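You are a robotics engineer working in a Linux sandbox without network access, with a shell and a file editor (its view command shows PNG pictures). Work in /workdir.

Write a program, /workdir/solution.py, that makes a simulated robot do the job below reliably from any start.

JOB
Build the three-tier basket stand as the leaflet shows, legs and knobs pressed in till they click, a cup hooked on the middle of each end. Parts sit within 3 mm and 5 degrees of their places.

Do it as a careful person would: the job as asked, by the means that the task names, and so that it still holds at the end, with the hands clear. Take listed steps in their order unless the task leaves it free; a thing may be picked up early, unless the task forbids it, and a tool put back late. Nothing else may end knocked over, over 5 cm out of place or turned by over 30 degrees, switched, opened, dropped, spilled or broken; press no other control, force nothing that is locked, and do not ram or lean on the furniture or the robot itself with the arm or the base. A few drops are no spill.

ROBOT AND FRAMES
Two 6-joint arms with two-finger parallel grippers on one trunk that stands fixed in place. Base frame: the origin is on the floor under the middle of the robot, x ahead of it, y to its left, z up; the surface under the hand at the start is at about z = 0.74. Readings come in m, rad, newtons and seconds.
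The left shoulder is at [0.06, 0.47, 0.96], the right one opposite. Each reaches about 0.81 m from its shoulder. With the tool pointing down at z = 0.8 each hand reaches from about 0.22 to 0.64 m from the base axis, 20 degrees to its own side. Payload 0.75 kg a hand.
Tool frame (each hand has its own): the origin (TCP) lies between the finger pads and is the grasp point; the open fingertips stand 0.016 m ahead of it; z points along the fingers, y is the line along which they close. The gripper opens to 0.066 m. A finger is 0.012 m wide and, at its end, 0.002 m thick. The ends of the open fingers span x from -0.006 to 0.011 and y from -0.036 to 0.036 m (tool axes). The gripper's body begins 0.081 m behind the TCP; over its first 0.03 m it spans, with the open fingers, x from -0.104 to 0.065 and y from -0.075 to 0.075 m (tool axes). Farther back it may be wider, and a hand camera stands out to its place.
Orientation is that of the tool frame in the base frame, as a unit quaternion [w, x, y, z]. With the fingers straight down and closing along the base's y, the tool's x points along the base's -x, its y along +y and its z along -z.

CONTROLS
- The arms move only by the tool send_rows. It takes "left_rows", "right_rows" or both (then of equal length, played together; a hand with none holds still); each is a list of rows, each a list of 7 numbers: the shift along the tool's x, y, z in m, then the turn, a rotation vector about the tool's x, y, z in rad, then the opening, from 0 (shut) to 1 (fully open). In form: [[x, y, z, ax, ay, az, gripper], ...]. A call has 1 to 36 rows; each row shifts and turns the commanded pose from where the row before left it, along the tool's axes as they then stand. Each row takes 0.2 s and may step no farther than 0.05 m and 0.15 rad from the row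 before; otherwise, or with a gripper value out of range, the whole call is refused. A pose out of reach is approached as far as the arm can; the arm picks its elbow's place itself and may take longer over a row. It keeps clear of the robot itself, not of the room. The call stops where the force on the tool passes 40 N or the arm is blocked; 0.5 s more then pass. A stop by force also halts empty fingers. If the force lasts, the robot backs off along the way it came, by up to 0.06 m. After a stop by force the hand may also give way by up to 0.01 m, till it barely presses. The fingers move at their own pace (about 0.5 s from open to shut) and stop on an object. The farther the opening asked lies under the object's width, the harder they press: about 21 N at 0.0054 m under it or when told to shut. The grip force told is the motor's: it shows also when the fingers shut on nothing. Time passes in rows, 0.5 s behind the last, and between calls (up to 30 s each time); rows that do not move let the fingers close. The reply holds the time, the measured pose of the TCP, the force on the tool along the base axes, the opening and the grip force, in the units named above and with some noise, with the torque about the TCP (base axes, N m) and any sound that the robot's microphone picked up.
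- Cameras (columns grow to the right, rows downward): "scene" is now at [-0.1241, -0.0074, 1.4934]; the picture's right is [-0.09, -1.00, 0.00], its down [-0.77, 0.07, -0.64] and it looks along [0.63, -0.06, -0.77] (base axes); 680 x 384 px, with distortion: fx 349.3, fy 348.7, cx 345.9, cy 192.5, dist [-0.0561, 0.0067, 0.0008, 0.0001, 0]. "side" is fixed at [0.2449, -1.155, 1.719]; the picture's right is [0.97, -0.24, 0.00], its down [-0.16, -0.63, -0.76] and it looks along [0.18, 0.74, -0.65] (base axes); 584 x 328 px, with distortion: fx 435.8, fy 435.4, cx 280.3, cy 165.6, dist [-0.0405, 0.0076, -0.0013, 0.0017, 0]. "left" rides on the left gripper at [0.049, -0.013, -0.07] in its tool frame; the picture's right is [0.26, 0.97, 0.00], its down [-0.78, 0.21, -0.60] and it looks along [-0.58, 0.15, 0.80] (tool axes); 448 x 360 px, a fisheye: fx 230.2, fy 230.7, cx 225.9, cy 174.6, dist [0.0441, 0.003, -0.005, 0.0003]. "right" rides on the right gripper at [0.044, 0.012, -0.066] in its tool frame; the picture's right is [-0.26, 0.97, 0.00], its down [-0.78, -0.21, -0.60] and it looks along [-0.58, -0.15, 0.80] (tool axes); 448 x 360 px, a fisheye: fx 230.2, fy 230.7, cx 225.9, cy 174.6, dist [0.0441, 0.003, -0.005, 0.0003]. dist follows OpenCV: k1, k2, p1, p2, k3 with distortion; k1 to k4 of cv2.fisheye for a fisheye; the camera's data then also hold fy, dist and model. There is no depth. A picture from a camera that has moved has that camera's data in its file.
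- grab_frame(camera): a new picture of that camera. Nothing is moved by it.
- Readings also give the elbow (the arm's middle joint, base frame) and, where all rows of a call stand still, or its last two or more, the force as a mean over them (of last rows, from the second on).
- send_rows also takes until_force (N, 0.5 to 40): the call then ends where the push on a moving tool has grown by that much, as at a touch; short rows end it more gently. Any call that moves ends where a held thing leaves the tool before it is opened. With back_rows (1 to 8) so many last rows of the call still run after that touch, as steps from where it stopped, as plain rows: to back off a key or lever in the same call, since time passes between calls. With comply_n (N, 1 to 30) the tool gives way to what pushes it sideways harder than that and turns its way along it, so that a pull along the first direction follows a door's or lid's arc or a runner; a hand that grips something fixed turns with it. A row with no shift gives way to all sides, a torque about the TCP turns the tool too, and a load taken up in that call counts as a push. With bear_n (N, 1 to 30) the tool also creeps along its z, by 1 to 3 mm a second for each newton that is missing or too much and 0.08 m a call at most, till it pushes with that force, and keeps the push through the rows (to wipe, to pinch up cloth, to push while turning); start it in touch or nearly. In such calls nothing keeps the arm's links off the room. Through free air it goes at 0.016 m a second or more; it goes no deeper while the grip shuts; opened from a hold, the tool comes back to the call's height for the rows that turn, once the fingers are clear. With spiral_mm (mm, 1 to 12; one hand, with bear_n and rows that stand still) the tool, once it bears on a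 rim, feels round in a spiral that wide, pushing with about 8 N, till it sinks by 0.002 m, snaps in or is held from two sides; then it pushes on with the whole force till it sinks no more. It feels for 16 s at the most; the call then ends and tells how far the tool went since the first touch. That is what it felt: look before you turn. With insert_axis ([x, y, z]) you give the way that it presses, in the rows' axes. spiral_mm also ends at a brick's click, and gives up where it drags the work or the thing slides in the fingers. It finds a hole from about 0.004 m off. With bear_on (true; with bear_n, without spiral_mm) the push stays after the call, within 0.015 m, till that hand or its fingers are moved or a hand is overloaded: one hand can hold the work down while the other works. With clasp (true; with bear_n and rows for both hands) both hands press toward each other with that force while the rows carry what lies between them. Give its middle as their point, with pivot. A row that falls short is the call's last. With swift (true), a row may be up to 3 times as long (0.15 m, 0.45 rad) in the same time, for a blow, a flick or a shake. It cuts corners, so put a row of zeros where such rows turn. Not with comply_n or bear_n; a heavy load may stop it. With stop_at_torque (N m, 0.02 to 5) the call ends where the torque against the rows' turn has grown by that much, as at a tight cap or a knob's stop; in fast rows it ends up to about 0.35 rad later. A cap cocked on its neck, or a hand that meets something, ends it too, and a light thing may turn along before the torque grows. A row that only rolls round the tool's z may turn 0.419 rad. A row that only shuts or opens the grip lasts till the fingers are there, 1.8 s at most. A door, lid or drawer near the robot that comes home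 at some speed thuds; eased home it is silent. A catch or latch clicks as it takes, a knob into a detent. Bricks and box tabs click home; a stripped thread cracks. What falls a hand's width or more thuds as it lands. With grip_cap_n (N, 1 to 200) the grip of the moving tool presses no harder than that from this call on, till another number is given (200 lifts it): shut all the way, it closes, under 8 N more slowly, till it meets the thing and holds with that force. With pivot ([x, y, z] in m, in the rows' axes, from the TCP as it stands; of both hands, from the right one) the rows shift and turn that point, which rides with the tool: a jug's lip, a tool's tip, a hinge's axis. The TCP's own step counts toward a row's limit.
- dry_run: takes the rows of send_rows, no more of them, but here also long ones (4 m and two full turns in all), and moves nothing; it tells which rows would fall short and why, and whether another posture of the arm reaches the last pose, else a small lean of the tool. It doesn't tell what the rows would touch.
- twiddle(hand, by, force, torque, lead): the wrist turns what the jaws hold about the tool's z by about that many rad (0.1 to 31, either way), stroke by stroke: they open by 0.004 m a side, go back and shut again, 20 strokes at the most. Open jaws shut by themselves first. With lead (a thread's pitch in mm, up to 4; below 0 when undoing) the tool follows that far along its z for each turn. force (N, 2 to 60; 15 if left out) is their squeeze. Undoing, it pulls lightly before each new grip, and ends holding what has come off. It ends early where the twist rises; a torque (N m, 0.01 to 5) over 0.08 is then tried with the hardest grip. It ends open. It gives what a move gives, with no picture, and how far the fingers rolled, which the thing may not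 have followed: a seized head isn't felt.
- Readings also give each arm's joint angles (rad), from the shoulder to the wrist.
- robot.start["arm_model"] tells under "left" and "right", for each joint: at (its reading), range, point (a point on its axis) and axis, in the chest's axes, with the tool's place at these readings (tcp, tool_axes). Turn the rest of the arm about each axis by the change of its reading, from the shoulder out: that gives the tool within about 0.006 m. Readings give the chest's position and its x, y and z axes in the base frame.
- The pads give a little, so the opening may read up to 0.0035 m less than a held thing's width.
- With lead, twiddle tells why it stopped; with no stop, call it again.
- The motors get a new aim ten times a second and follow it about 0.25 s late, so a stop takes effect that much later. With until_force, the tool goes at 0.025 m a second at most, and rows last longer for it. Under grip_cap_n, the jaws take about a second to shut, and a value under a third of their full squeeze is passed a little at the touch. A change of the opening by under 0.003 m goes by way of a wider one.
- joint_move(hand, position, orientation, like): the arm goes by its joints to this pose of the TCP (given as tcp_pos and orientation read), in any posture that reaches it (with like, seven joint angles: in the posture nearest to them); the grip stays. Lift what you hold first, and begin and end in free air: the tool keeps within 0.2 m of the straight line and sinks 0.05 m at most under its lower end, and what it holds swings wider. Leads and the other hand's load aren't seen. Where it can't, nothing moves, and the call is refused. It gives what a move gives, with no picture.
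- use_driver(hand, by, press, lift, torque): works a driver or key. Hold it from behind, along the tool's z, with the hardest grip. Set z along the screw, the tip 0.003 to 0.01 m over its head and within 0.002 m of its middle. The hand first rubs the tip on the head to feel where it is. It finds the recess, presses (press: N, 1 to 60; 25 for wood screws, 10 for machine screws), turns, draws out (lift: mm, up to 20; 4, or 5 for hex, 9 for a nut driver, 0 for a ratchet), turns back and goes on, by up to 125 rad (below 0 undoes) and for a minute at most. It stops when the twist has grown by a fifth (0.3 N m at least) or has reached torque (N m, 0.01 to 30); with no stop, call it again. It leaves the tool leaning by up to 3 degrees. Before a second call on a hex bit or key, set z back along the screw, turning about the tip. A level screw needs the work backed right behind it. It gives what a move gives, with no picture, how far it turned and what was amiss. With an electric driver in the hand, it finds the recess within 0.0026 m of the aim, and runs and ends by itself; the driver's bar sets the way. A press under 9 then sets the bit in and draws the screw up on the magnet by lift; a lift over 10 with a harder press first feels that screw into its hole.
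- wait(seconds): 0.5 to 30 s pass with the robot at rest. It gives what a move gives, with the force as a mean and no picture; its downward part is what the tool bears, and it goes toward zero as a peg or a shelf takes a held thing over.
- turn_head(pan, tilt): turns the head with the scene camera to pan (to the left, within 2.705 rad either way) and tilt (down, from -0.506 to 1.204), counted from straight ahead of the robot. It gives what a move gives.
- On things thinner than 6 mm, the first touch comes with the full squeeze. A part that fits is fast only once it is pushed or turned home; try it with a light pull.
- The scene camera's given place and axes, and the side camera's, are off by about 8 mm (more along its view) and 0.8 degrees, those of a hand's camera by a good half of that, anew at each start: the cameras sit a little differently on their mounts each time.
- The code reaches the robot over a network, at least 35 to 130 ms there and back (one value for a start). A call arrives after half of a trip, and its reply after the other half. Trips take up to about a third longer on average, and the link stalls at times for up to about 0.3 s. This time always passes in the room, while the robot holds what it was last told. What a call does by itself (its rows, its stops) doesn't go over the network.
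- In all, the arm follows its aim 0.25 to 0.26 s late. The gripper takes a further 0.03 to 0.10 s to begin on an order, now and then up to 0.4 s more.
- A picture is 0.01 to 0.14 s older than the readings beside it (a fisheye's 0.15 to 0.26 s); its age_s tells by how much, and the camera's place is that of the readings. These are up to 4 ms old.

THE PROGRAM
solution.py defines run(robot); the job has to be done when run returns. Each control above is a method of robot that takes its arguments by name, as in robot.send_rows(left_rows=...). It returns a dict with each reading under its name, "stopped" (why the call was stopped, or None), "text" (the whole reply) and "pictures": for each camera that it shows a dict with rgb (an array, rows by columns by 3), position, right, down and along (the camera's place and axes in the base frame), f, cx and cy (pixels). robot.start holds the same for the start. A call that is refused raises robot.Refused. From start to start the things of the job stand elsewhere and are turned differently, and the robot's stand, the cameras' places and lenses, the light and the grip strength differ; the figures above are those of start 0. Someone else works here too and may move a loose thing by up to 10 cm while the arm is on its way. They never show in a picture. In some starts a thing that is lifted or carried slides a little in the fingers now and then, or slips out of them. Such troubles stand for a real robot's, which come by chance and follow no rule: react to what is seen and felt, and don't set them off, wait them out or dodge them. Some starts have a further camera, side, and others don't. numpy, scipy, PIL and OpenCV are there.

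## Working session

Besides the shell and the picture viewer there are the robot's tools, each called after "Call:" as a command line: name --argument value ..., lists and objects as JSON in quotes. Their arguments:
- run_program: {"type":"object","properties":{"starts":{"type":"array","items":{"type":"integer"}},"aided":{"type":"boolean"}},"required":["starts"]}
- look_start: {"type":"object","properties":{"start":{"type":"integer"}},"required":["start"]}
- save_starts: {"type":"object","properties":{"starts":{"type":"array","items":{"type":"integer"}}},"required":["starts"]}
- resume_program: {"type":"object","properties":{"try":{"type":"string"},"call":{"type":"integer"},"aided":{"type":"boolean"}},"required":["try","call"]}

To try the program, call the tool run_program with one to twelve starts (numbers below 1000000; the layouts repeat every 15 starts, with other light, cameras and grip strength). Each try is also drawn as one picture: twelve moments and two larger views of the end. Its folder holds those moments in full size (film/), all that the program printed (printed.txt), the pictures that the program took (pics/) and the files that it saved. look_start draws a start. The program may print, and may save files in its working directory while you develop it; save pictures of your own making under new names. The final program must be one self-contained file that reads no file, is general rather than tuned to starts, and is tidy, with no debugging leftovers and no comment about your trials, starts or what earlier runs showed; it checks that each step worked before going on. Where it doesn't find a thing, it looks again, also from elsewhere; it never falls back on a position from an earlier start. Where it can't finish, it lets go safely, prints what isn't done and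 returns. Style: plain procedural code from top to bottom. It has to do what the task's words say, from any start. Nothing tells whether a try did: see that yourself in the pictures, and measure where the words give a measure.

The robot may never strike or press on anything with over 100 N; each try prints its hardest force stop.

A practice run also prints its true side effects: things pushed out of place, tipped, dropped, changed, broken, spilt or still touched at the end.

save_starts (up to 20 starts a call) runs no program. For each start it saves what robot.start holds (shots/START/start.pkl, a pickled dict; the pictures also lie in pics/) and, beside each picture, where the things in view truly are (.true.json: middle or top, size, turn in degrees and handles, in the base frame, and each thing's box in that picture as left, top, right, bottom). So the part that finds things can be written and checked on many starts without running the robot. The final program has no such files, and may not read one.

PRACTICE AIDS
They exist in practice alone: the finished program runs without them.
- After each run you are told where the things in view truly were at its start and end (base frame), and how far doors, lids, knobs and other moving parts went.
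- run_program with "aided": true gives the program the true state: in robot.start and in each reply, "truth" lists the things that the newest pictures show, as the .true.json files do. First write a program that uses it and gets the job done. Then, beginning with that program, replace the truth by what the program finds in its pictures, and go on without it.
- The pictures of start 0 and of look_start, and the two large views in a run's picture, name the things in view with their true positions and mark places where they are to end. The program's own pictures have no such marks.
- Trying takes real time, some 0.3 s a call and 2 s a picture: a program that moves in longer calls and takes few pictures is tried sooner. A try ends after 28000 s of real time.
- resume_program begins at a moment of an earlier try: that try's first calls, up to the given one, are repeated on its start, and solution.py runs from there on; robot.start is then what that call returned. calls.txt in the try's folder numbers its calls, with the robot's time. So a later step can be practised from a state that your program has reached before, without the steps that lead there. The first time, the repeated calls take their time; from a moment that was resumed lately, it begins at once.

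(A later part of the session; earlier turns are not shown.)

Call:
run_program --starts '[159,160,161,162,163,164,165,166,167,168,169,170]'

```text
start 159: the program ran to its end; ended at 513 s after 274 calls; force stops 0; side effects: none; picture: runs/074_start159/film.png
truly, at the start (base frame, m): yellow tier basket middle [0.469, 0.213, 0.766], turned 104.0 degrees; green tier basket middle [0.449, -0.404, 0.766], turned -124.0 degrees; hook-on cup middle [0.639, -0.572, 0.765], turned 105.0 degrees; hook-on cup middle [0.483, 0.038, 0.771], turned 110.0 degrees; push-in leg middle [0.615, -0.015, 0.793], turned -90.0 degrees; push-in leg middle [0.615, 0.032, 0.793], turned -90.0 degrees; push-in leg middle [0.615, 0.079, 0.793], turned -90.0 degrees; push-in leg middle [0.615, 0.126, 0.793], turned -90.0 degrees; push-in leg middle [0.615, -0.305, 0.793], turned -90.0 degrees; push-in leg middle [0.615, -0.352, 0.793], turned -90.0 degrees; push-in leg middle [0.615, -0.399, 0.793], turned -90.0 degrees; push-in leg middle [0.615, -0.446, 0.793], turned -90.0 degrees; corner knob middle [0.448, -0.156, 0.764], turned 0.0 degrees; corner knob middle [0.369, -0.01, 0.764], turned 167.0 degrees; corner knob middle [0.35, 0.056, 0.755], turned 147.0 degrees; corner knob middle [0.454, -0.064, 0.764], turned -144.0 degrees
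truly, at the end (base frame, m): yellow tier basket middle [0.547, -0.16, 0.862], turned 89.0 degrees; green tier basket middle [0.449, -0.404, 0.766], turned -124.0 degrees; hook-on cup middle [0.637, -0.568, 0.762], turned 103.0 degrees; hook-on cup middle [0.483, 0.038, 0.771], turned 110.0 degrees; push-in leg middle [0.608, -0.07, 0.815], turned -71.0 degrees; push-in leg middle [0.656, 0.048, 0.759], turned -61.0 degrees; push-in leg middle [0.487, -0.068, 0.815], turned -131.0 degrees; push-in leg middle [0.615, 0.126, 0.793], turned -90.0 degrees; push-in leg middle [0.485, -0.249, 0.815], turned -130.0 degrees; push-in leg middle [0.606, -0.251, 0.815], turned -152.0 degrees; push-in leg middle [0.615, -0.399, 0.793], turned -90.0 degrees; push-in leg middle [0.615, -0.446, 0.793], turned -90.0 degrees; corner knob middle [0.448, -0.156, 0.764], turned 0.0 degrees; corner knob middle [0.369, -0.01, 0.764], turned 167.0 degrees; corner knob middle [0.35, 0.056, 0.755], turned 147.0 degrees; corner knob middle [0.454, -0.064, 0.764], turned -144.0 degrees
Done: finding the parts.
Done: making room.
Again, since the left arm was stopped: stopped in row 9 (left hand): the held thing left the tool; the commanded pose is now the measured one.
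Done: the lower legs.
Done: the yellow basket.
Stopped, since no hand can bring the leg to its place. Not done: the upper legs, the green basket, the knobs, the first cup, the second cup.

start 160: the program ran to its end; ended at 998 s after 603 calls; force stops 0; side effects: none; picture: runs/074_start160/film.png
truly, at the start (base frame, m): yellow tier basket middle [0.356, 0.213, 0.766], turned -97.0 degrees; green tier basket middle [0.401, -0.415, 0.766], turned 7.0 degrees; hook-on cup middle [0.709, -0.418, 0.762], turned 124.0 degrees; hook-on cup middle [0.524, 0.237, 0.771], turned -65.0 degrees; push-in leg middle [0.565, 0.035, 0.793], turned -90.0 degrees; push-in leg middle [0.565, 0.082, 0.793], turned -90.0 degrees; push-in leg middle [0.565, 0.129, 0.793], turned -90.0 degrees; push-in leg middle [0.565, 0.176, 0.793], turned -90.0 degrees; push-in leg middle [0.565, -0.255, 0.793], turned -90.0 degrees; push-in leg middle [0.565, -0.302, 0.793], turned -90.0 degrees; push-in leg middle [0.565, -0.349, 0.793], turned -90.0 degrees; push-in leg middle [0.565, -0.396, 0.793], turned -90.0 degrees; corner knob middle [0.464, -0.25, 0.764], turned 123.0 degrees; corner knob middle [0.375, 0.068, 0.764], turned -136.0 degrees; corner knob middle [0.304, -0.036, 0.755], turned -62.0 degrees; corner knob middle [0.443, 0.081, 0.764], turned -171.0 degrees
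truly, at the end (base frame, m): yellow tier basket middle [0.501, -0.106, 0.862], turned 90.0 degrees; green tier basket middle [0.502, -0.107, 0.957], turned 90.0 degrees; hook-on cup middle [0.501, -0.221, 0.955], turned -90.0 degrees; hook-on cup middle [0.5, 0.008, 0.955], turned 90.0 degrees; push-in leg middle [0.562, -0.016, 0.815], turned -119.0 degrees; push-in leg middle [0.441, -0.016, 0.815], turned -81.0 degrees; push-in leg middle [0.562, -0.016, 0.91], turned -149.0 degrees; push-in leg middle [0.441, -0.016, 0.91], turned -100.0 degrees; push-in leg middle [0.562, -0.197, 0.815], turned -8.0 degrees; push-in leg middle [0.441, -0.197, 0.815], turned -121.0 degrees; push-in leg middle [0.441, -0.197, 0.91], turned -40.0 degrees; push-in leg middle [0.562, -0.197, 0.91], turned -119.0 degrees; corner knob middle [0.562, -0.197, 0.978], turned 34.0 degrees; corner knob middle [0.441, -0.016, 0.978], turned -126.0 degrees; corner knob middle [0.441, -0.197, 0.978], turned -82.0 degrees; corner knob middle [0.562, -0.016, 0.978], turned -101.0 degrees
Done: finding the parts.
Done: making room.
Done: the lower legs.
Done: the yellow basket.
Done: the upper legs.
Done: the green basket.
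Done: the knobs.
Done: the first cup.
Done: the second cup.

start 161: the program ran to its end; ended at 1068 s after 632 calls; force stops 0; side effects: none; picture: runs/074_start161/film.png
truly, at the start (base frame, m): yellow tier basket middle [0.41, 0.145, 0.766], turned -90.0 degrees; green tier basket middle [0.403, -0.34, 0.766], turned 97.0 degrees; hook-on cup middle [0.541, -0.474, 0.771], turned 38.0 degrees; hook-on cup middle [0.524, 0.29, 0.768], turned -17.0 degrees; push-in leg middle [0.565, 0.035, 0.793], turned -90.0 degrees; push-in leg middle [0.565, 0.082, 0.793], turned -90.0 degrees; push-in leg middle [0.565, 0.129, 0.793], turned -90.0 degrees; push-in leg middle [0.565, 0.176, 0.793], turned -90.0 degrees; push-in leg middle [0.565, -0.255, 0.793], turned -90.0 degrees; push-in leg middle [0.565, -0.302, 0.793], turned -90.0 degrees; push-in leg middle [0.565, -0.349, 0.793], turned -90.0 degrees; push-in leg middle [0.565, -0.396, 0.793], turned -90.0 degrees; corner knob middle [0.287, 0.069, 0.755], turned 90.0 degrees; corner knob middle [0.526, -0.326, 0.764], turned -80.0 degrees; corner knob middle [0.301, 0.102, 0.755], turned 169.0 degrees; corner knob middle [0.317, -0.156, 0.764], turned -178.0 degrees
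truly, at the end (base frame, m): yellow tier basket middle [0.491, -0.107, 0.862], turned -91.0 degrees; green tier basket middle [0.491, -0.107, 0.957], turned -91.0 degrees; hook-on cup middle [0.487, -0.222, 0.955], turned -91.0 degrees; hook-on cup middle [0.493, 0.008, 0.955], turned 89.0 degrees; push-in leg middle [0.553, -0.018, 0.815], turned -121.0 degrees; push-in leg middle [0.432, -0.016, 0.815], turned -81.0 degrees; push-in leg middle [0.553, -0.018, 0.91], turned -150.0 degrees; push-in leg middle [0.432, -0.016, 0.91], turned -105.0 degrees; push-in leg middle [0.55, -0.199, 0.815], turned -10.0 degrees; push-in leg middle [0.429, -0.197, 0.815], turned -139.0 degrees; push-in leg middle [0.55, -0.199, 0.91], turned 19.0 degrees; push-in leg middle [0.429, -0.197, 0.91], turned -31.0 degrees; corner knob middle [0.432, -0.015, 0.978], turned 59.0 degrees; corner knob middle [0.55, -0.198, 0.978], turned 67.0 degrees; corner knob middle [0.553, -0.017, 0.978], turned -90.0 degrees; corner knob middle [0.429, -0.196, 0.978], turned 173.0 degrees
Done: finding the parts.
Done: making room.
Done: the lower legs.
Done: the yellow basket.
Done: the upper legs.
Done: the green basket.
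Again, since the knob isn't where it was.
Again, since the knob missed its hole.
Done: the knobs.
Done: the first cup.
Done: the second cup.

start 162: the program ran to its end; ended at 1105 s after 659 calls; force stops 0; side effects: none; picture: runs/074_start162/film.png
truly, at the start (base frame, m): yellow tier basket middle [0.408, 0.111, 0.766], turned -170.0 degrees; green tier basket middle [0.434, -0.406, 0.766], turned 82.0 degrees; hook-on cup middle [0.583, -0.502, 0.769], turned -85.0 degrees; hook-on cup middle [0.594, 0.251, 0.771], turned -140.0 degrees; push-in leg middle [0.565, 0.035, 0.793], turned -90.0 degrees; push-in leg middle [0.565, 0.082, 0.793], turned -90.0 degrees; push-in leg middle [0.565, 0.129, 0.793], turned -90.0 degrees; push-in leg middle [0.565, 0.176, 0.793], turned -90.0 degrees; push-in leg middle [0.565, -0.255, 0.793], turned -90.0 degrees; push-in leg middle [0.565, -0.302, 0.793], turned -90.0 degrees; push-in leg middle [0.565, -0.349, 0.793], turned -90.0 degrees; push-in leg middle [0.565, -0.396, 0.793], turned -90.0 degrees; corner knob middle [0.397, -0.185, 0.764], turned -163.0 degrees; corner knob middle [0.39, -0.266, 0.764], turned 129.0 degrees; corner knob middle [0.444, -0.246, 0.764], turned -91.0 degrees; corner knob middle [0.392, -0.099, 0.764], turned 98.0 degrees
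truly, at the end (base frame, m): yellow tier basket middle [0.504, -0.11, 0.862], turned -89.0 degrees; green tier basket middle [0.504, -0.11, 0.957], turned 91.0 degrees; hook-on cup middle [0.505, -0.225, 0.955], turned -89.0 degrees; hook-on cup middle [0.502, 0.005, 0.955], turned 91.0 degrees; push-in leg middle [0.563, -0.019, 0.815], turned -118.0 degrees; push-in leg middle [0.442, -0.021, 0.815], turned -60.0 degrees; push-in leg middle [0.442, -0.02, 0.91], turned -100.0 degrees; push-in leg middle [0.563, -0.019, 0.91], turned -59.0 degrees; push-in leg middle [0.444, -0.202, 0.815], turned -100.0 degrees; push-in leg middle [0.565, -0.2, 0.815], turned -100.0 degrees; push-in leg middle [0.445, -0.201, 0.91], turned -39.0 degrees; push-in leg middle [0.566, -0.2, 0.91], turned -120.0 degrees; corner knob middle [0.563, -0.018, 0.978], turned -144.0 degrees; corner knob middle [0.445, -0.201, 0.978], turned -148.0 degrees; corner knob middle [0.566, -0.199, 0.978], turned -169.0 degrees; corner knob middle [0.442, -0.02, 0.978], turned 158.0 degrees
Done: finding the parts.
Done: making room.
Done: the lower legs.
Done: the yellow basket.
Done: the upper legs.
Done: the green basket.
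Again, since the knob isn't where it was.
Done: the knobs.
Done: the first cup.
Done: the second cup.

start 163: the program ran to its end; ended at 1179 s after 753 calls; force stops 0; side effects: none; picture: runs/074_start163/film.png
truly, at the start (base frame, m): yellow tier basket middle [0.35, 0.224, 0.766], turned 77.0 degrees; green tier basket middle [0.367, -0.376, 0.766], turned 88.0 degrees; hook-on cup middle [0.58, -0.388, 0.768], turned 71.0 degrees; hook-on cup middle [0.334, 0.051, 0.771], turned 79.0 degrees; push-in leg middle [0.515, 0.085, 0.793], turned -90.0 degrees; push-in leg middle [0.515, 0.132, 0.793], turned -90.0 degrees; push-in leg middle [0.515, 0.179, 0.793], turned -90.0 degrees; push-in leg middle [0.515, 0.226, 0.793], turned -90.0 degrees; push-in leg middle [0.515, -0.205, 0.793], turned -90.0 degrees; push-in leg middle [0.515, -0.252, 0.793], turned -90.0 degrees; push-in leg middle [0.515, -0.299, 0.793], turned -90.0 degrees; push-in leg middle [0.515, -0.346, 0.793], turned -90.0 degrees; corner knob middle [0.351, -0.04, 0.764], turned 127.0 degrees; corner knob middle [0.246, -0.226, 0.755], turned 84.0 degrees; corner knob middle [0.25, -0.267, 0.755], turned 85.0 degrees; corner knob middle [0.27, -0.182, 0.764], turned -80.0 degrees
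truly, at the end (base frame, m): yellow tier basket middle [0.448, -0.05, 0.862], turned -88.0 degrees; green tier basket middle [0.328, -0.711, 0.757], turned 91.0 degrees; hook-on cup middle [0.325, -0.594, 0.765], turned 90.0 degrees; hook-on cup middle [0.326, -0.826, 0.767], turned -90.0 degrees; push-in leg middle [0.506, 0.042, 0.815], turned -48.0 degrees; push-in leg middle [0.385, 0.038, 0.815], turned -68.0 degrees; push-in leg middle [0.384, 0.038, 0.91], turned -119.0 degrees; push-in leg middle [0.505, 0.042, 0.91], turned -57.0 degrees; push-in leg middle [0.511, -0.139, 0.815], turned 0.0 degrees; push-in leg middle [0.39, -0.143, 0.815], turned -128.0 degrees; push-in leg middle [0.39, -0.143, 0.91], turned -28.0 degrees; push-in leg middle [0.511, -0.139, 0.91], turned -139.0 degrees; corner knob middle [0.269, -0.802, 0.778], turned -72.0 degrees; corner knob middle [0.388, -0.62, 0.778], turned -125.0 degrees; corner knob middle [0.267, -0.621, 0.778], turned 115.0 degrees; corner knob middle [0.39, -0.801, 0.778], turned 32.0 degrees
Done: finding the parts.
Done: making room.
Done: the lower legs.
Done: the yellow basket.
Done: the upper legs.
Done: the green basket.
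Done: the knobs.
Done: the first cup.
Again, since the cup's hook missed the rim.
Again, since the green basket can't be made out.
Again, since the green basket can't be made out.
Again, since the green basket can't be made out.
Again, since the green basket can't be made out.
Again, since the green basket can't be made out.
Again, since the green basket can't be made out.
Again, since the green basket can't be made out.
Again, since the green basket can't be made out.
Again, since the green basket can't be made out.
Again, since the green basket can't be made out.
Again, since the green basket can't be made out.
Stopped, since it went wrong too often. Not done: the second cup.

start 164: the program ran to its end; ended at 1001 s after 627 calls; force stops 0; side effects: none; picture: runs/074_start164/film.png
truly, at the start (base frame, m): yellow tier basket middle [0.423, 0.171, 0.766], turned -104.0 degrees; green tier basket middle [0.429, -0.396, 0.766], turned 105.0 degrees; hook-on cup middle [0.66, -0.56, 0.762], turned 134.0 degrees; hook-on cup middle [0.596, 0.289, 0.768], turned 150.0 degrees; push-in leg middle [0.565, 0.035, 0.793], turned -90.0 degrees; push-in leg middle [0.565, 0.082, 0.793], turned -90.0 degrees; push-in leg middle [0.565, 0.129, 0.793], turned -90.0 degrees; push-in leg middle [0.565, 0.176, 0.793], turned -90.0 degrees; push-in leg middle [0.565, -0.255, 0.793], turned -90.0 degrees; push-in leg middle [0.565, -0.302, 0.793], turned -90.0 degrees; push-in leg middle [0.565, -0.349, 0.793], turned -90.0 degrees; push-in leg middle [0.565, -0.396, 0.793], turned -90.0 degrees; corner knob middle [0.599, -0.129, 0.764], turned 146.0 degrees; corner knob middle [0.312, -0.233, 0.764], turned -170.0 degrees; corner knob middle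 [0.358, 0.023, 0.764], turned 45.0 degrees; corner knob middle [0.293, -0.337, 0.755], turned -116.0 degrees
truly, at the end (base frame, m): yellow tier basket middle [0.494, -0.114, 0.862], turned -88.0 degrees; green tier basket middle [0.494, -0.113, 0.957], turned -88.0 degrees; hook-on cup middle [0.498, -0.228, 0.955], turned -88.0 degrees; hook-on cup middle [0.491, 0.002, 0.955], turned 92.0 degrees; push-in leg middle [0.552, -0.021, 0.815], turned -117.0 degrees; push-in leg middle [0.431, -0.025, 0.815], turned -67.0 degrees; push-in leg middle [0.431, -0.025, 0.91], turned -117.0 degrees; push-in leg middle [0.552, -0.021, 0.91], turned -67.0 degrees; push-in leg middle [0.558, -0.202, 0.815], turned -7.0 degrees; push-in leg middle [0.437, -0.206, 0.815], turned -118.0 degrees; push-in leg middle [0.558, -0.202, 0.91], turned 12.0 degrees; push-in leg middle [0.437, -0.206, 0.91], turned -38.0 degrees; corner knob middle [0.558, -0.202, 0.978], turned -151.0 degrees; corner knob middle [0.431, -0.025, 0.978], turned 124.0 degrees; corner knob middle [0.552, -0.021, 0.978], turned -2.0 degrees; corner knob middle [0.437, -0.206, 0.978], turned 97.0 degrees
Done: finding the parts.
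Done: making room.
Done: the lower legs.
Again, since the yellow basket missed a leg.
Done: the yellow basket.
Done: the upper legs.
Done: the green basket.
Done: the knobs.
Done: the first cup.
Done: the second cup.

start 165: the program ran to its end; ended at 958 s after 600 calls; force stops 0; side effects: none; picture: runs/074_start165/film.png
truly, at the start (base frame, m): yellow tier basket middle [0.403, 0.241, 0.766], turned -47.0 degrees; green tier basket middle [0.41, -0.365, 0.766], turned -90.0 degrees; hook-on cup middle [0.508, -0.568, 0.762], turned -168.0 degrees; hook-on cup middle [0.662, 0.276, 0.762], turned -15.0 degrees; push-in leg middle [0.565, 0.035, 0.793], turned -90.0 degrees; push-in leg middle [0.565, 0.082, 0.793], turned -90.0 degrees; push-in leg middle [0.565, 0.129, 0.793], turned -90.0 degrees; push-in leg middle [0.565, 0.176, 0.793], turned -90.0 degrees; push-in leg middle [0.565, -0.255, 0.793], turned -90.0 degrees; push-in leg middle [0.565, -0.302, 0.793], turned -90.0 degrees; push-in leg middle [0.565, -0.349, 0.793], turned -90.0 degrees; push-in leg middle [0.565, -0.396, 0.793], turned -90.0 degrees; corner knob middle [0.597, -0.101, 0.764], turned -159.0 degrees; corner knob middle [0.311, -0.243, 0.764], turned -24.0 degrees; corner knob middle [0.448, 0.022, 0.764], turned -152.0 degrees; corner knob middle [0.401, -0.062, 0.764], turned 9.0 degrees
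truly, at the end (base frame, m): yellow tier basket middle [0.503, -0.109, 0.862], turned -90.0 degrees; green tier basket middle [0.503, -0.108, 0.957], turned 90.0 degrees; hook-on cup middle [0.504, -0.223, 0.955], turned -90.0 degrees; hook-on cup middle [0.502, 0.007, 0.955], turned 90.0 degrees; push-in leg middle [0.563, -0.018, 0.815], turned -119.0 degrees; push-in leg middle [0.442, -0.019, 0.815], turned -80.0 degrees; push-in leg middle [0.442, -0.018, 0.91], turned -101.0 degrees; push-in leg middle [0.563, -0.018, 0.91], turned -50.0 degrees; push-in leg middle [0.442, -0.2, 0.815], turned -101.0 degrees; push-in leg middle [0.563, -0.199, 0.815], turned -150.0 degrees; push-in leg middle [0.442, -0.199, 0.91], turned -39.0 degrees; push-in leg middle [0.563, -0.199, 0.91], turned -120.0 degrees; corner knob middle [0.442, -0.018, 0.978], turned -86.0 degrees; corner knob middle [0.442, -0.199, 0.978], turned 176.0 degrees; corner knob middle [0.563, -0.018, 0.978], turned -103.0 degrees; corner knob middle [0.563, -0.199, 0.978], turned 18.0 degrees
Done: finding the parts.
Done: making room.
Done: the lower legs.
Done: the yellow basket.
Done: the upper legs.
Done: the green basket.
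Done: the knobs.
Done: the first cup.
Done: the second cup.

start 166: the program ran to its end; ended at 1022 s after 615 calls; force stops 0; side effects: none; picture: runs/074_start166/film.png
truly, at the start (base frame, m): yellow tier basket middle [0.41, 0.145, 0.766], turned -90.0 degrees; green tier basket middle [0.392, -0.332, 0.766], turned 12.0 degrees; hook-on cup middle [0.557, -0.58, 0.762], turned -173.0 degrees; hook-on cup middle [0.548, 0.298, 0.767], turned -43.0 degrees; push-in leg middle [0.565, 0.035, 0.793], turned -90.0 degrees; push-in leg middle [0.565, 0.082, 0.793], turned -90.0 degrees; push-in leg middle [0.565, 0.129, 0.793], turned -90.0 degrees; push-in leg middle [0.565, 0.176, 0.793], turned -90.0 degrees; push-in leg middle [0.565, -0.255, 0.793], turned -90.0 degrees; push-in leg middle [0.565, -0.302, 0.793], turned -90.0 degrees; push-in leg middle [0.565, -0.349, 0.793], turned -90.0 degrees; push-in leg middle [0.565, -0.396, 0.793], turned -90.0 degrees; corner knob middle [0.35, -0.105, 0.764], turned 98.0 degrees; corner knob middle [0.303, 0.129, 0.755], turned 156.0 degrees; corner knob middle [0.294, -0.065, 0.755], turned 50.0 degrees; corner knob middle [0.378, -0.142, 0.764], turned 16.0 degrees
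truly, at the end (base frame, m): yellow tier basket middle [0.499, -0.109, 0.862], turned -89.0 degrees; green tier basket middle [0.499, -0.109, 0.957], turned -89.0 degrees; hook-on cup middle [0.501, -0.224, 0.955], turned -89.0 degrees; hook-on cup middle [0.497, 0.006, 0.955], turned 91.0 degrees; push-in leg middle [0.558, -0.018, 0.815], turned -118.0 degrees; push-in leg middle [0.437, -0.02, 0.815], turned -59.0 degrees; push-in leg middle [0.437, -0.02, 0.91], turned -109.0 degrees; push-in leg middle [0.558, -0.018, 0.91], turned -59.0 degrees; push-in leg middle [0.561, -0.199, 0.815], turned -8.0 degrees; push-in leg middle [0.44, -0.201, 0.815], turned -129.0 degrees; push-in leg middle [0.561, -0.199, 0.91], turned 20.0 degrees; push-in leg middle [0.44, -0.201, 0.91], turned -39.0 degrees; corner knob middle [0.44, -0.201, 0.978], turned 49.0 degrees; corner knob middle [0.558, -0.018, 0.978], turned -94.0 degrees; corner knob middle [0.437, -0.02, 0.978], turned 71.0 degrees; corner knob middle [0.561, -0.199, 0.978], turned 48.0 degrees
Done: finding the parts.
Done: making room.
Done: the lower legs.
Done: the yellow basket.
Done: the upper legs.
Done: the green basket.
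Done: the knobs.
Done: the first cup.
Done: the second cup.

start 167: the program ran to its end; ended at 1074 s after 636 calls; force stops 0; side effects: none; picture: runs/074_start167/film.png
truly, at the start (base frame, m): yellow tier basket middle [0.373, 0.116, 0.766], turned 88.0 degrees; green tier basket middle [0.391, -0.454, 0.766], turned -175.0 degrees; hook-on cup middle [0.366, -0.257, 0.771], turned -36.0 degrees; hook-on cup middle [0.522, 0.359, 0.762], turned 54.0 degrees; push-in leg middle [0.565, 0.035, 0.793], turned -90.0 degrees; push-in leg middle [0.565, 0.082, 0.793], turned -90.0 degrees; push-in leg middle [0.565, 0.129, 0.793], turned -90.0 degrees; push-in leg middle [0.565, 0.176, 0.793], turned -90.0 degrees; push-in leg middle [0.565, -0.255, 0.793], turned -90.0 degrees; push-in leg middle [0.565, -0.302, 0.793], turned -90.0 degrees; push-in leg middle [0.565, -0.349, 0.793], turned -90.0 degrees; push-in leg middle [0.565, -0.396, 0.793], turned -90.0 degrees; corner knob middle [0.304, -0.229, 0.755], turned 17.0 degrees; corner knob middle [0.604, -0.243, 0.764], turned 10.0 degrees; corner knob middle [0.389, -0.163, 0.764], turned -36.0 degrees; corner knob middle [0.481, 0.044, 0.764], turned -155.0 degrees
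truly, at the end (base frame, m): yellow tier basket middle [0.501, -0.108, 0.862], turned 87.0 degrees; green tier basket middle [0.501, -0.108, 0.957], turned -93.0 degrees; hook-on cup middle [0.493, -0.223, 0.955], turned -93.0 degrees; hook-on cup middle [0.507, 0.007, 0.955], turned 87.0 degrees; push-in leg middle [0.566, -0.02, 0.815], turned -122.0 degrees; push-in leg middle [0.445, -0.014, 0.815], turned -64.0 degrees; push-in leg middle [0.566, -0.021, 0.91], turned -143.0 degrees; push-in leg middle [0.445, -0.014, 0.91], turned -102.0 degrees; push-in leg middle [0.556, -0.201, 0.815], turned -12.0 degrees; push-in leg middle [0.435, -0.194, 0.815], turned -123.0 degrees; push-in leg middle [0.435, -0.195, 0.91], turned -43.0 degrees; push-in leg middle [0.556, -0.201, 0.91], turned -123.0 degrees; corner knob middle [0.435, -0.195, 0.978], turned -15.0 degrees; corner knob middle [0.556, -0.202, 0.978], turned -13.0 degrees; corner knob middle [0.445, -0.014, 0.978], turned 40.0 degrees; corner knob middle [0.566, -0.021, 0.978], turned 179.0 degrees
Done: finding the parts.
Done: making room.
Done: the lower legs.
Done: the yellow basket.
Done: the upper legs.
Done: the green basket.
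Again, since the knob isn't where it was.
Done: the knobs.
Done: the first cup.
Done: the second cup.

start 168: the program ran to its end; ended at 1074 s after 669 calls; force stops 0; side effects: none; picture: runs/074_start168/film.png
truly, at the start (base frame, m): yellow tier basket middle [0.418, 0.218, 0.766], turned 81.0 degrees; green tier basket middle [0.41, -0.353, 0.766], turned 139.0 degrees; hook-on cup middle [0.615, -0.459, 0.762], turned -48.0 degrees; hook-on cup middle [0.675, 0.354, 0.762], turned -82.0 degrees; push-in leg middle [0.565, 0.085, 0.793], turned -90.0 degrees; push-in leg middle [0.565, 0.132, 0.793], turned -90.0 degrees; push-in leg middle [0.565, 0.179, 0.793], turned -90.0 degrees; push-in leg middle [0.565, 0.226, 0.793], turned -90.0 degrees; push-in leg middle [0.565, -0.205, 0.793], turned -90.0 degrees; push-in leg middle [0.565, -0.252, 0.793], turned -90.0 degrees; push-in leg middle [0.565, -0.299, 0.793], turned -90.0 degrees; push-in leg middle [0.565, -0.346, 0.793], turned -90.0 degrees; corner knob middle [0.299, 0.166, 0.755], turned 67.0 degrees; corner knob middle [0.331, 0.066, 0.764], turned -176.0 degrees; corner knob middle [0.3, 0.117, 0.755], turned -5.0 degrees; corner knob middle [0.608, -0.057, 0.764], turned -64.0 degrees
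truly, at the end (base frame, m): yellow tier basket middle [0.499, -0.056, 0.862], turned 89.0 degrees; green tier basket middle [0.499, -0.055, 0.957], turned -91.0 degrees; hook-on cup middle [0.496, -0.17, 0.955], turned -91.0 degrees; hook-on cup middle [0.5, 0.06, 0.955], turned 89.0 degrees; push-in leg middle [0.56, 0.034, 0.815], turned -141.0 degrees; push-in leg middle [0.439, 0.035, 0.815], turned -61.0 degrees; push-in leg middle [0.439, 0.036, 0.91], turned -89.0 degrees; push-in leg middle [0.56, 0.034, 0.91], turned -51.0 degrees; push-in leg middle [0.558, -0.147, 0.815], turned -22.0 degrees; push-in leg middle [0.437, -0.146, 0.815], turned -131.0 degrees; push-in leg middle [0.558, -0.147, 0.91], turned -1.0 degrees; push-in leg middle [0.437, -0.145, 0.91], turned -41.0 degrees; corner knob middle [0.439, 0.036, 0.978], turned 116.0 degrees; corner knob middle [0.437, -0.145, 0.978], turned -127.0 degrees; corner knob middle [0.56, 0.034, 0.978], turned 135.0 degrees; corner knob middle [0.558, -0.147, 0.978], turned 116.0 degrees
Done: finding the parts.
Done: making room.
Done: the lower legs.
Done: the yellow basket.
Done: the upper legs.
Done: the green basket.
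Again, since the knob missed its hole.
Done: the knobs.
Done: the first cup.
Done: the second cup.

start 169: the program ran to its end; ended at 972 s after 594 calls; force stops 0; side effects: none; picture: runs/074_start169/film.png
truly, at the start (base frame, m): yellow tier basket middle [0.36, 0.095, 0.766], turned -90.0 degrees; green tier basket middle [0.308, -0.488, 0.766], turned -90.0 degrees; hook-on cup middle [0.542, -0.593, 0.762], turned 23.0 degrees; hook-on cup middle [0.517, 0.209, 0.771], turned -67.0 degrees; push-in leg middle [0.515, -0.015, 0.793], turned -90.0 degrees; push-in leg middle [0.515, 0.032, 0.793], turned -90.0 degrees; push-in leg middle [0.515, 0.079, 0.793], turned -90.0 degrees; push-in leg middle [0.515, 0.126, 0.793], turned -90.0 degrees; push-in leg middle [0.515, -0.305, 0.793], turned -90.0 degrees; push-in leg middle [0.515, -0.352, 0.793], turned -90.0 degrees; push-in leg middle [0.515, -0.399, 0.793], turned -90.0 degrees; push-in leg middle [0.515, -0.446, 0.793], turned -90.0 degrees; corner knob middle [0.46, 0.067, 0.764], turned -117.0 degrees; corner knob middle [0.263, -0.114, 0.764], turned 16.0 degrees; corner knob middle [0.467, -0.384, 0.764], turned 4.0 degrees; corner knob middle [0.336, -0.125, 0.764], turned -16.0 degrees
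truly, at the end (base frame, m): yellow tier basket middle [0.452, -0.156, 0.862], turned -88.0 degrees; green tier basket middle [0.452, -0.155, 0.957], turned 92.0 degrees; hook-on cup middle [0.456, -0.27, 0.955], turned -88.0 degrees; hook-on cup middle [0.45, -0.041, 0.955], turned 92.0 degrees; push-in leg middle [0.51, -0.064, 0.815], turned -107.0 degrees; push-in leg middle [0.389, -0.067, 0.815], turned -77.0 degrees; push-in leg middle [0.389, -0.067, 0.91], turned -105.0 degrees; push-in leg middle [0.51, -0.064, 0.91], turned -68.0 degrees; push-in leg middle [0.394, -0.248, 0.815], turned -138.0 degrees; push-in leg middle [0.515, -0.245, 0.815], turned -148.0 degrees; push-in leg middle [0.394, -0.248, 0.91], turned -48.0 degrees; push-in leg middle [0.515, -0.245, 0.91], turned -148.0 degrees; corner knob middle [0.51, -0.063, 0.978], turned 175.0 degrees; corner knob middle [0.389, -0.067, 0.978], turned -21.0 degrees; corner knob middle [0.515, -0.244, 0.978], turned 33.0 degrees; corner knob middle [0.394, -0.248, 0.978], turned -44.0 degrees
Done: finding the parts.
Done: making room.
Done: the lower legs.
Done: the yellow basket.
Done: the upper legs.
Done: the green basket.
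Done: the knobs.
Done: the first cup.
Done: the second cup.

start 170: the program ran to its end; ended at 1254 s after 740 calls; force stops 0; side effects: none; picture: runs/074_start170/film.png
truly, at the start (base frame, m): yellow tier basket middle [0.396, 0.298, 0.766], turned 118.0 degrees; green tier basket middle [0.41, -0.265, 0.766], turned -90.0 degrees; hook-on cup middle [0.52, -0.4, 0.77], turned -167.0 degrees; hook-on cup middle [0.638, 0.363, 0.767], turned -77.0 degrees; push-in leg middle [0.565, 0.135, 0.793], turned -90.0 degrees; push-in leg middle [0.565, 0.182, 0.793], turned -90.0 degrees; push-in leg middle [0.565, 0.229, 0.793], turned -90.0 degrees; push-in leg middle [0.565, 0.276, 0.793], turned -90.0 degrees; push-in leg middle [0.565, -0.155, 0.793], turned -90.0 degrees; push-in leg middle [0.565, -0.202, 0.793], turned -90.0 degrees; push-in leg middle [0.565, -0.249, 0.793], turned -90.0 degrees; push-in leg middle [0.565, -0.296, 0.793], turned -90.0 degrees; corner knob middle [0.298, -0.229, 0.755], turned 8.0 degrees; corner knob middle [0.29, 0.13, 0.755], turned 24.0 degrees; corner knob middle [0.522, 0.131, 0.764], turned -115.0 degrees; corner knob middle [0.51, -0.142, 0.764], turned 161.0 degrees
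truly, at the end (base frame, m): yellow tier basket middle [0.503, -0.008, 0.862], turned 92.0 degrees; green tier basket middle [0.503, -0.008, 0.957], turned -88.0 degrees; hook-on cup middle [0.507, -0.123, 0.955], turned -88.0 degrees; hook-on cup middle [0.499, 0.107, 0.955], turned 92.0 degrees; push-in leg middle [0.56, 0.085, 0.815], turned -159.0 degrees; push-in leg middle [0.439, 0.081, 0.815], turned -67.0 degrees; push-in leg middle [0.439, 0.081, 0.91], turned -119.0 degrees; push-in leg middle [0.56, 0.085, 0.91], turned -69.0 degrees; push-in leg middle [0.445, -0.1, 0.815], turned -87.0 degrees; push-in leg middle [0.566, -0.096, 0.815], turned -119.0 degrees; push-in leg middle [0.566, -0.096, 0.91], turned -18.0 degrees; push-in leg middle [0.445, -0.1, 0.91], turned -57.0 degrees; corner knob middle [0.445, -0.101, 0.978], turned -170.0 degrees; corner knob middle [0.439, 0.08, 0.978], turned -165.0 degrees; corner knob middle [0.56, 0.084, 0.978], turned -35.0 degrees; corner knob middle [0.566, -0.097, 0.978], turned 83.0 degrees
Done: finding the parts.
Done: making room.
Done: the lower legs.
Done: the yellow basket.
Again, since the leg missed its hole.
Done: the upper legs.
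Again, since the green basket isn't where it was.
Done: the green basket.
Done: the knobs.
Again, since the right arm was stopped: stopped in row 9 (right hand): the held thing left the tool; the commanded pose is now the measured one.
Again, since the fingers missed the cup.
Done: the first cup.
Done: the second cup.
```

View /workdir/runs/074_start163/film.png

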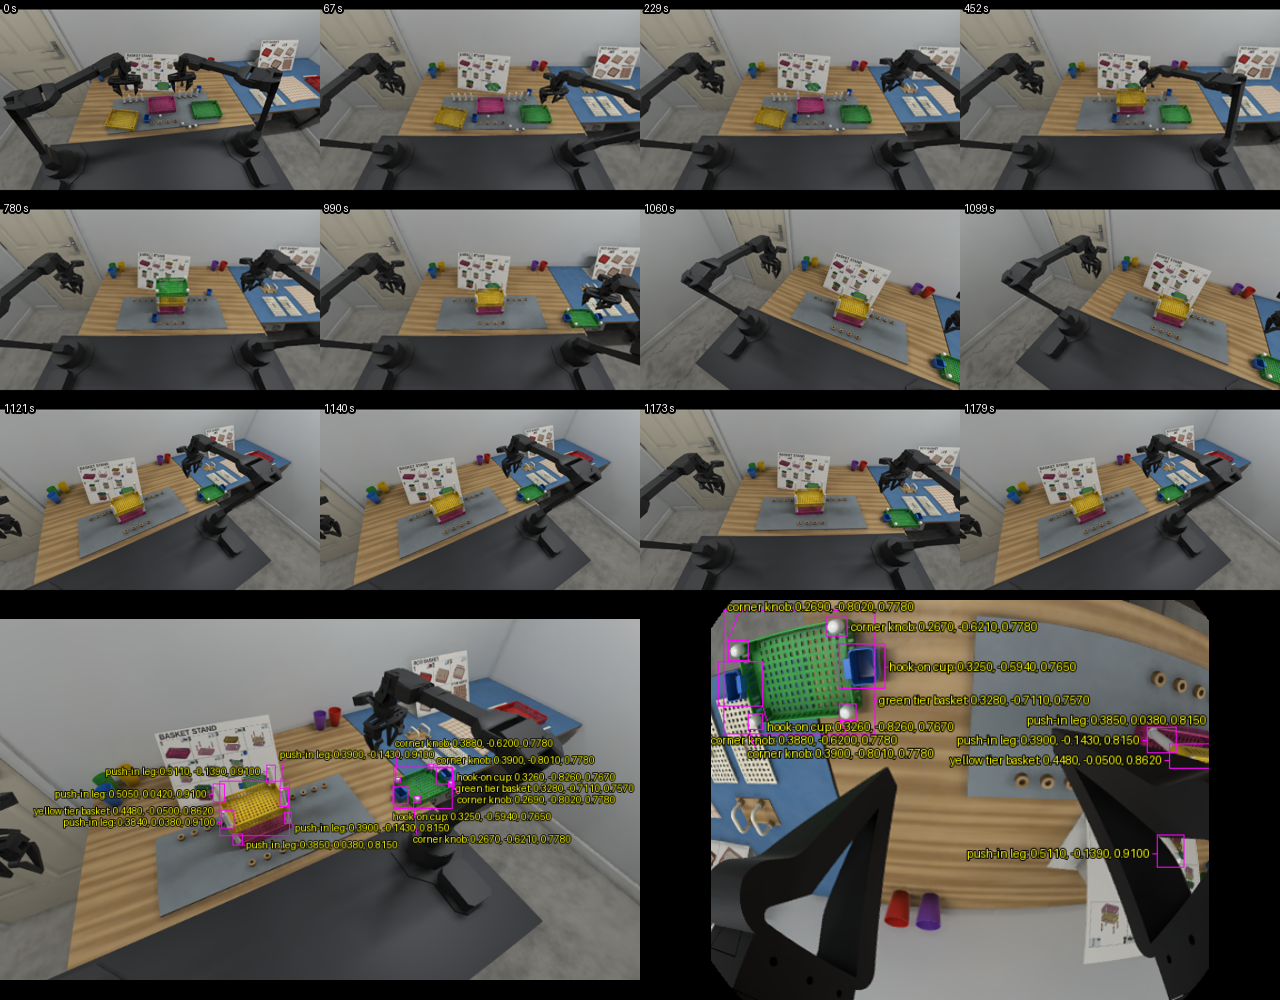

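View /workdir/runs/074_start159/film.png

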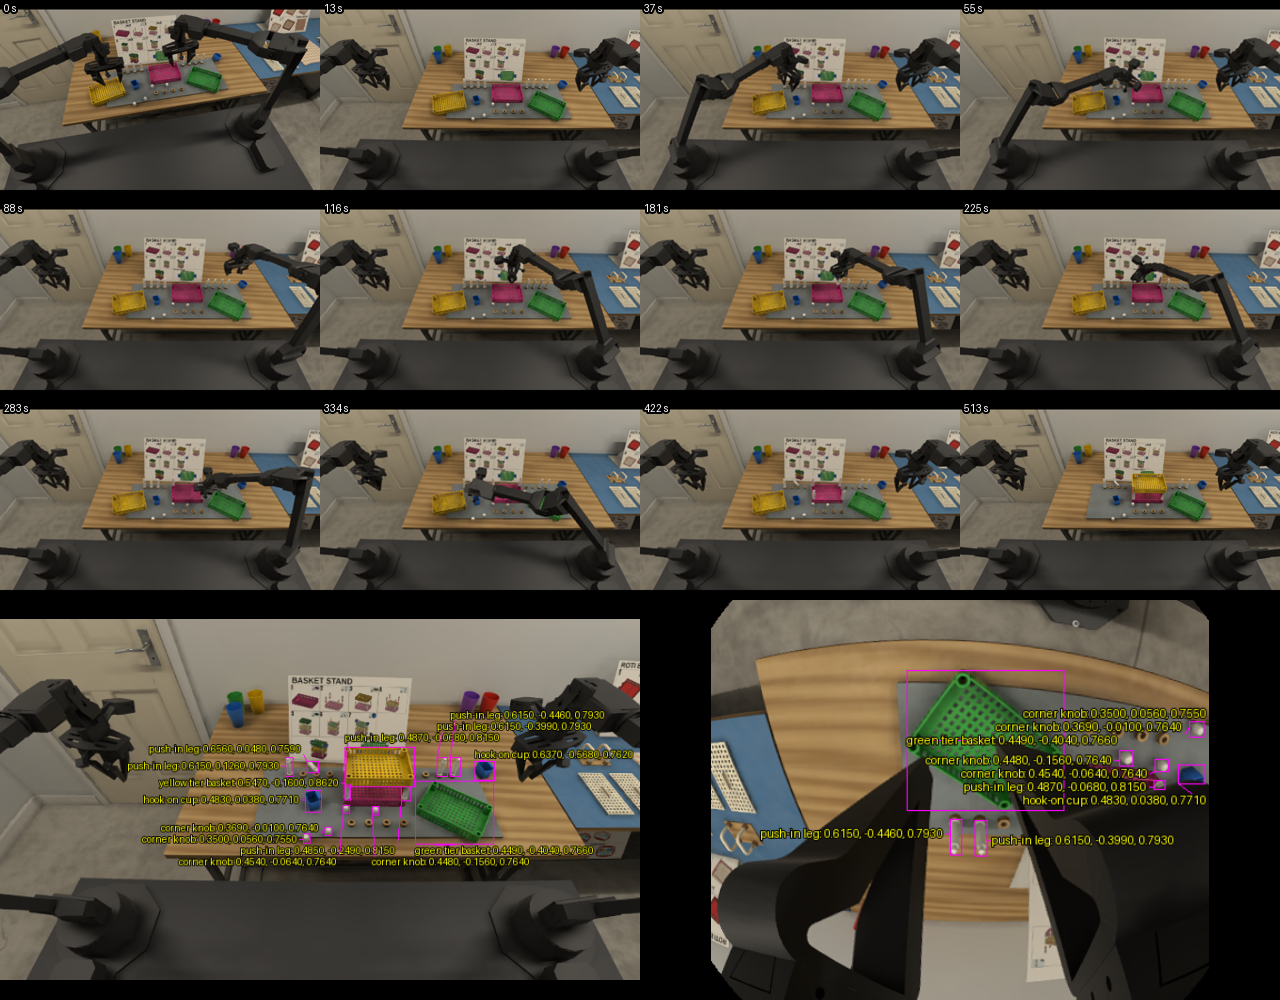

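```bash
cd /workdir; cat callmap.py; cat sheet.py; tail -n 190 runs/074_start163/calls.txt | cut -c1-170 | head -120
```

```text
import glob,sys,json
f='runs/'+sys.argv[1]
calls=[l.split() for l in open(f+'/calls.txt') if l[0].isdigit()]
g=[c for c in calls if c[3]=='grab_frame']; P=sorted(p for p in glob.glob(f+'/pics/*.png') if not p.split('/')[-1].startswith('000'))
print(len(g),len(P))
name={c[0]:p.split('/')[-1][:-4] for c,p in zip(g[::-1],P[::-1])}
a,b=map(int,sys.argv[2:4]); t0=float(calls[a-2][1])
for c in calls[a-1:b]: print(c[0],'%.1f'%(float(c[1])-t0),name.get(c[0],c[3][:4]),end=' | '); t0=float(c[1])
import cv2,numpy as np,sys,glob
f=sys.argv[1]; ims=[]
for n in sys.argv[3:]:
    p=glob.glob(f'runs/{f}/pics/{int(n):03d}_*.png')[0]; im=cv2.imread(p); cv2.putText(im,p.split('/')[-1][:-4],(30,20),0,0.6,(0,255,255),2); ims.append(cv2.resize(im,(448,360)))
c=int(sys.argv[2])
while len(ims)%c: ims.append(ims[0]*0)
cv2.imwrite('tmp/a.png',np.vstack([np.hstack(ims[i:i+c]) for i in range(0,len(ims),c)]))
564 902.8 s send_rows
565 903.9 s send_rows
566 907.4 s send_rows
567 911.8 s send_rows
568 911.8 s grab_frame
569 914.7 s send_rows
570 914.7 s grab_frame
571 918.0 s send_rows
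572 918.1 s grab_frame
573 922.4 s send_rows
574 923.4 s turn_head
575 924.5 s wait
576 924.5 s grab_frame
577 929.8 s send_rows
578 929.8 s grab_frame
579 932.4 s send_rows
580 932.4 s grab_frame
581 937.9 s send_rows
582 939.0 s turn_head
583 940.0 s wait
584 940.1 s grab_frame
585 945.3 s send_rows
586 945.4 s grab_frame
587 954.6 s send_rows
588 955.7 s send_rows
589 955.8 s grab_frame
590 957.8 s send_rows
591 958.8 s send_rows
592 959.8 s send_rows
593 960.7 s send_rows
594 961.9 s send_rows
595 963.3 s send_rows
596 965.4 s send_rows
597 970.6 s send_rows
598 972.0 s send_rows
599 980.4 s send_rows
600 982.3 s send_rows
601 982.4 s grab_frame
602 985.2 s send_rows
603 985.2 s grab_frame
604 990.3 s send_rows
605 990.3 s grab_frame
606 994.5 s send_rows
607 994.6 s grab_frame
608 1000.9 s send_rows
609 1000.9 s grab_frame
610 1005.8 s send_rows
611 1005.8 s grab_frame
612 1008.3 s send_rows
613 1008.3 s grab_frame
614 1011.9 s send_rows
615 1012.0 s grab_frame
616 1015.8 s send_rows
617 1016.8 s turn_head
618 1017.9 s wait
619 1017.9 s grab_frame
620 1019.3 s turn_head
621 1020.4 s wait
622 1020.5 s grab_frame
623 1022.2 s turn_head
624 1023.2 s wait
625 1023.3 s grab_frame
626 1024.8 s send_rows
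627 1024.9 s grab_frame
628 1027.4 s send_rows
629 1027.4 s grab_frame
630 1031.1 s send_rows
631 1031.1 s grab_frame
632 1034.9 s send_rows
633 1036.3 s turn_head
634 1037.3 s wait
635 1037.4 s grab_frame
636 1038.8 s turn_head
637 1039.8 s wait
638 1039.9 s grab_frame
639 1041.6 s turn_head
640 1042.7 s wait
641 1042.7 s grab_frame
642 1045.0 s send_rows
643 1045.1 s grab_frame
644 1047.5 s send_rows
645 1047.6 s grab_frame
646 1051.2 s send_rows
647 1051.2 s grab_frame
648 1055.0 s send_rows
649 1056.4 s turn_head
650 1057.4 s wait
651 1057.5 s grab_frame
652 1058.9 s turn_head
653 1059.9 s wait
654 1060.0 s grab_frame
655 1061.7 s turn_head
656 1062.8 s wait
657 1062.8 s grab_frame
658 1064.4 s send_rows
659 1064.4 s grab_frame
660 1067.0 s send_rows
661 1067.0 s grab_frame
662 1070.6 s send_rows
663 1070.7 s grab_frame
664 1074.4 s send_rows
665 1075.8 s turn_head
666 1076.9 s wait
667 1076.9 s grab_frame
668 1078.3 s turn_head
669 1079.4 s wait
670 1079.5 s grab_frame
671 1081.2 s turn_head
672 1082.2 s wait
673 1082.3 s grab_frame
674 1083.8 s send_rows
675 1083.9 s grab_frame
676 1086.3 s send_rows
677 1086.3 s grab_frame
678 1090.0 s send_rows
679 1090.0 s grab_frame
680 1093.8 s send_rows
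681 1095.1 s turn_head
682 1096.2 s wait
683 1096.2 s grab_frame
```

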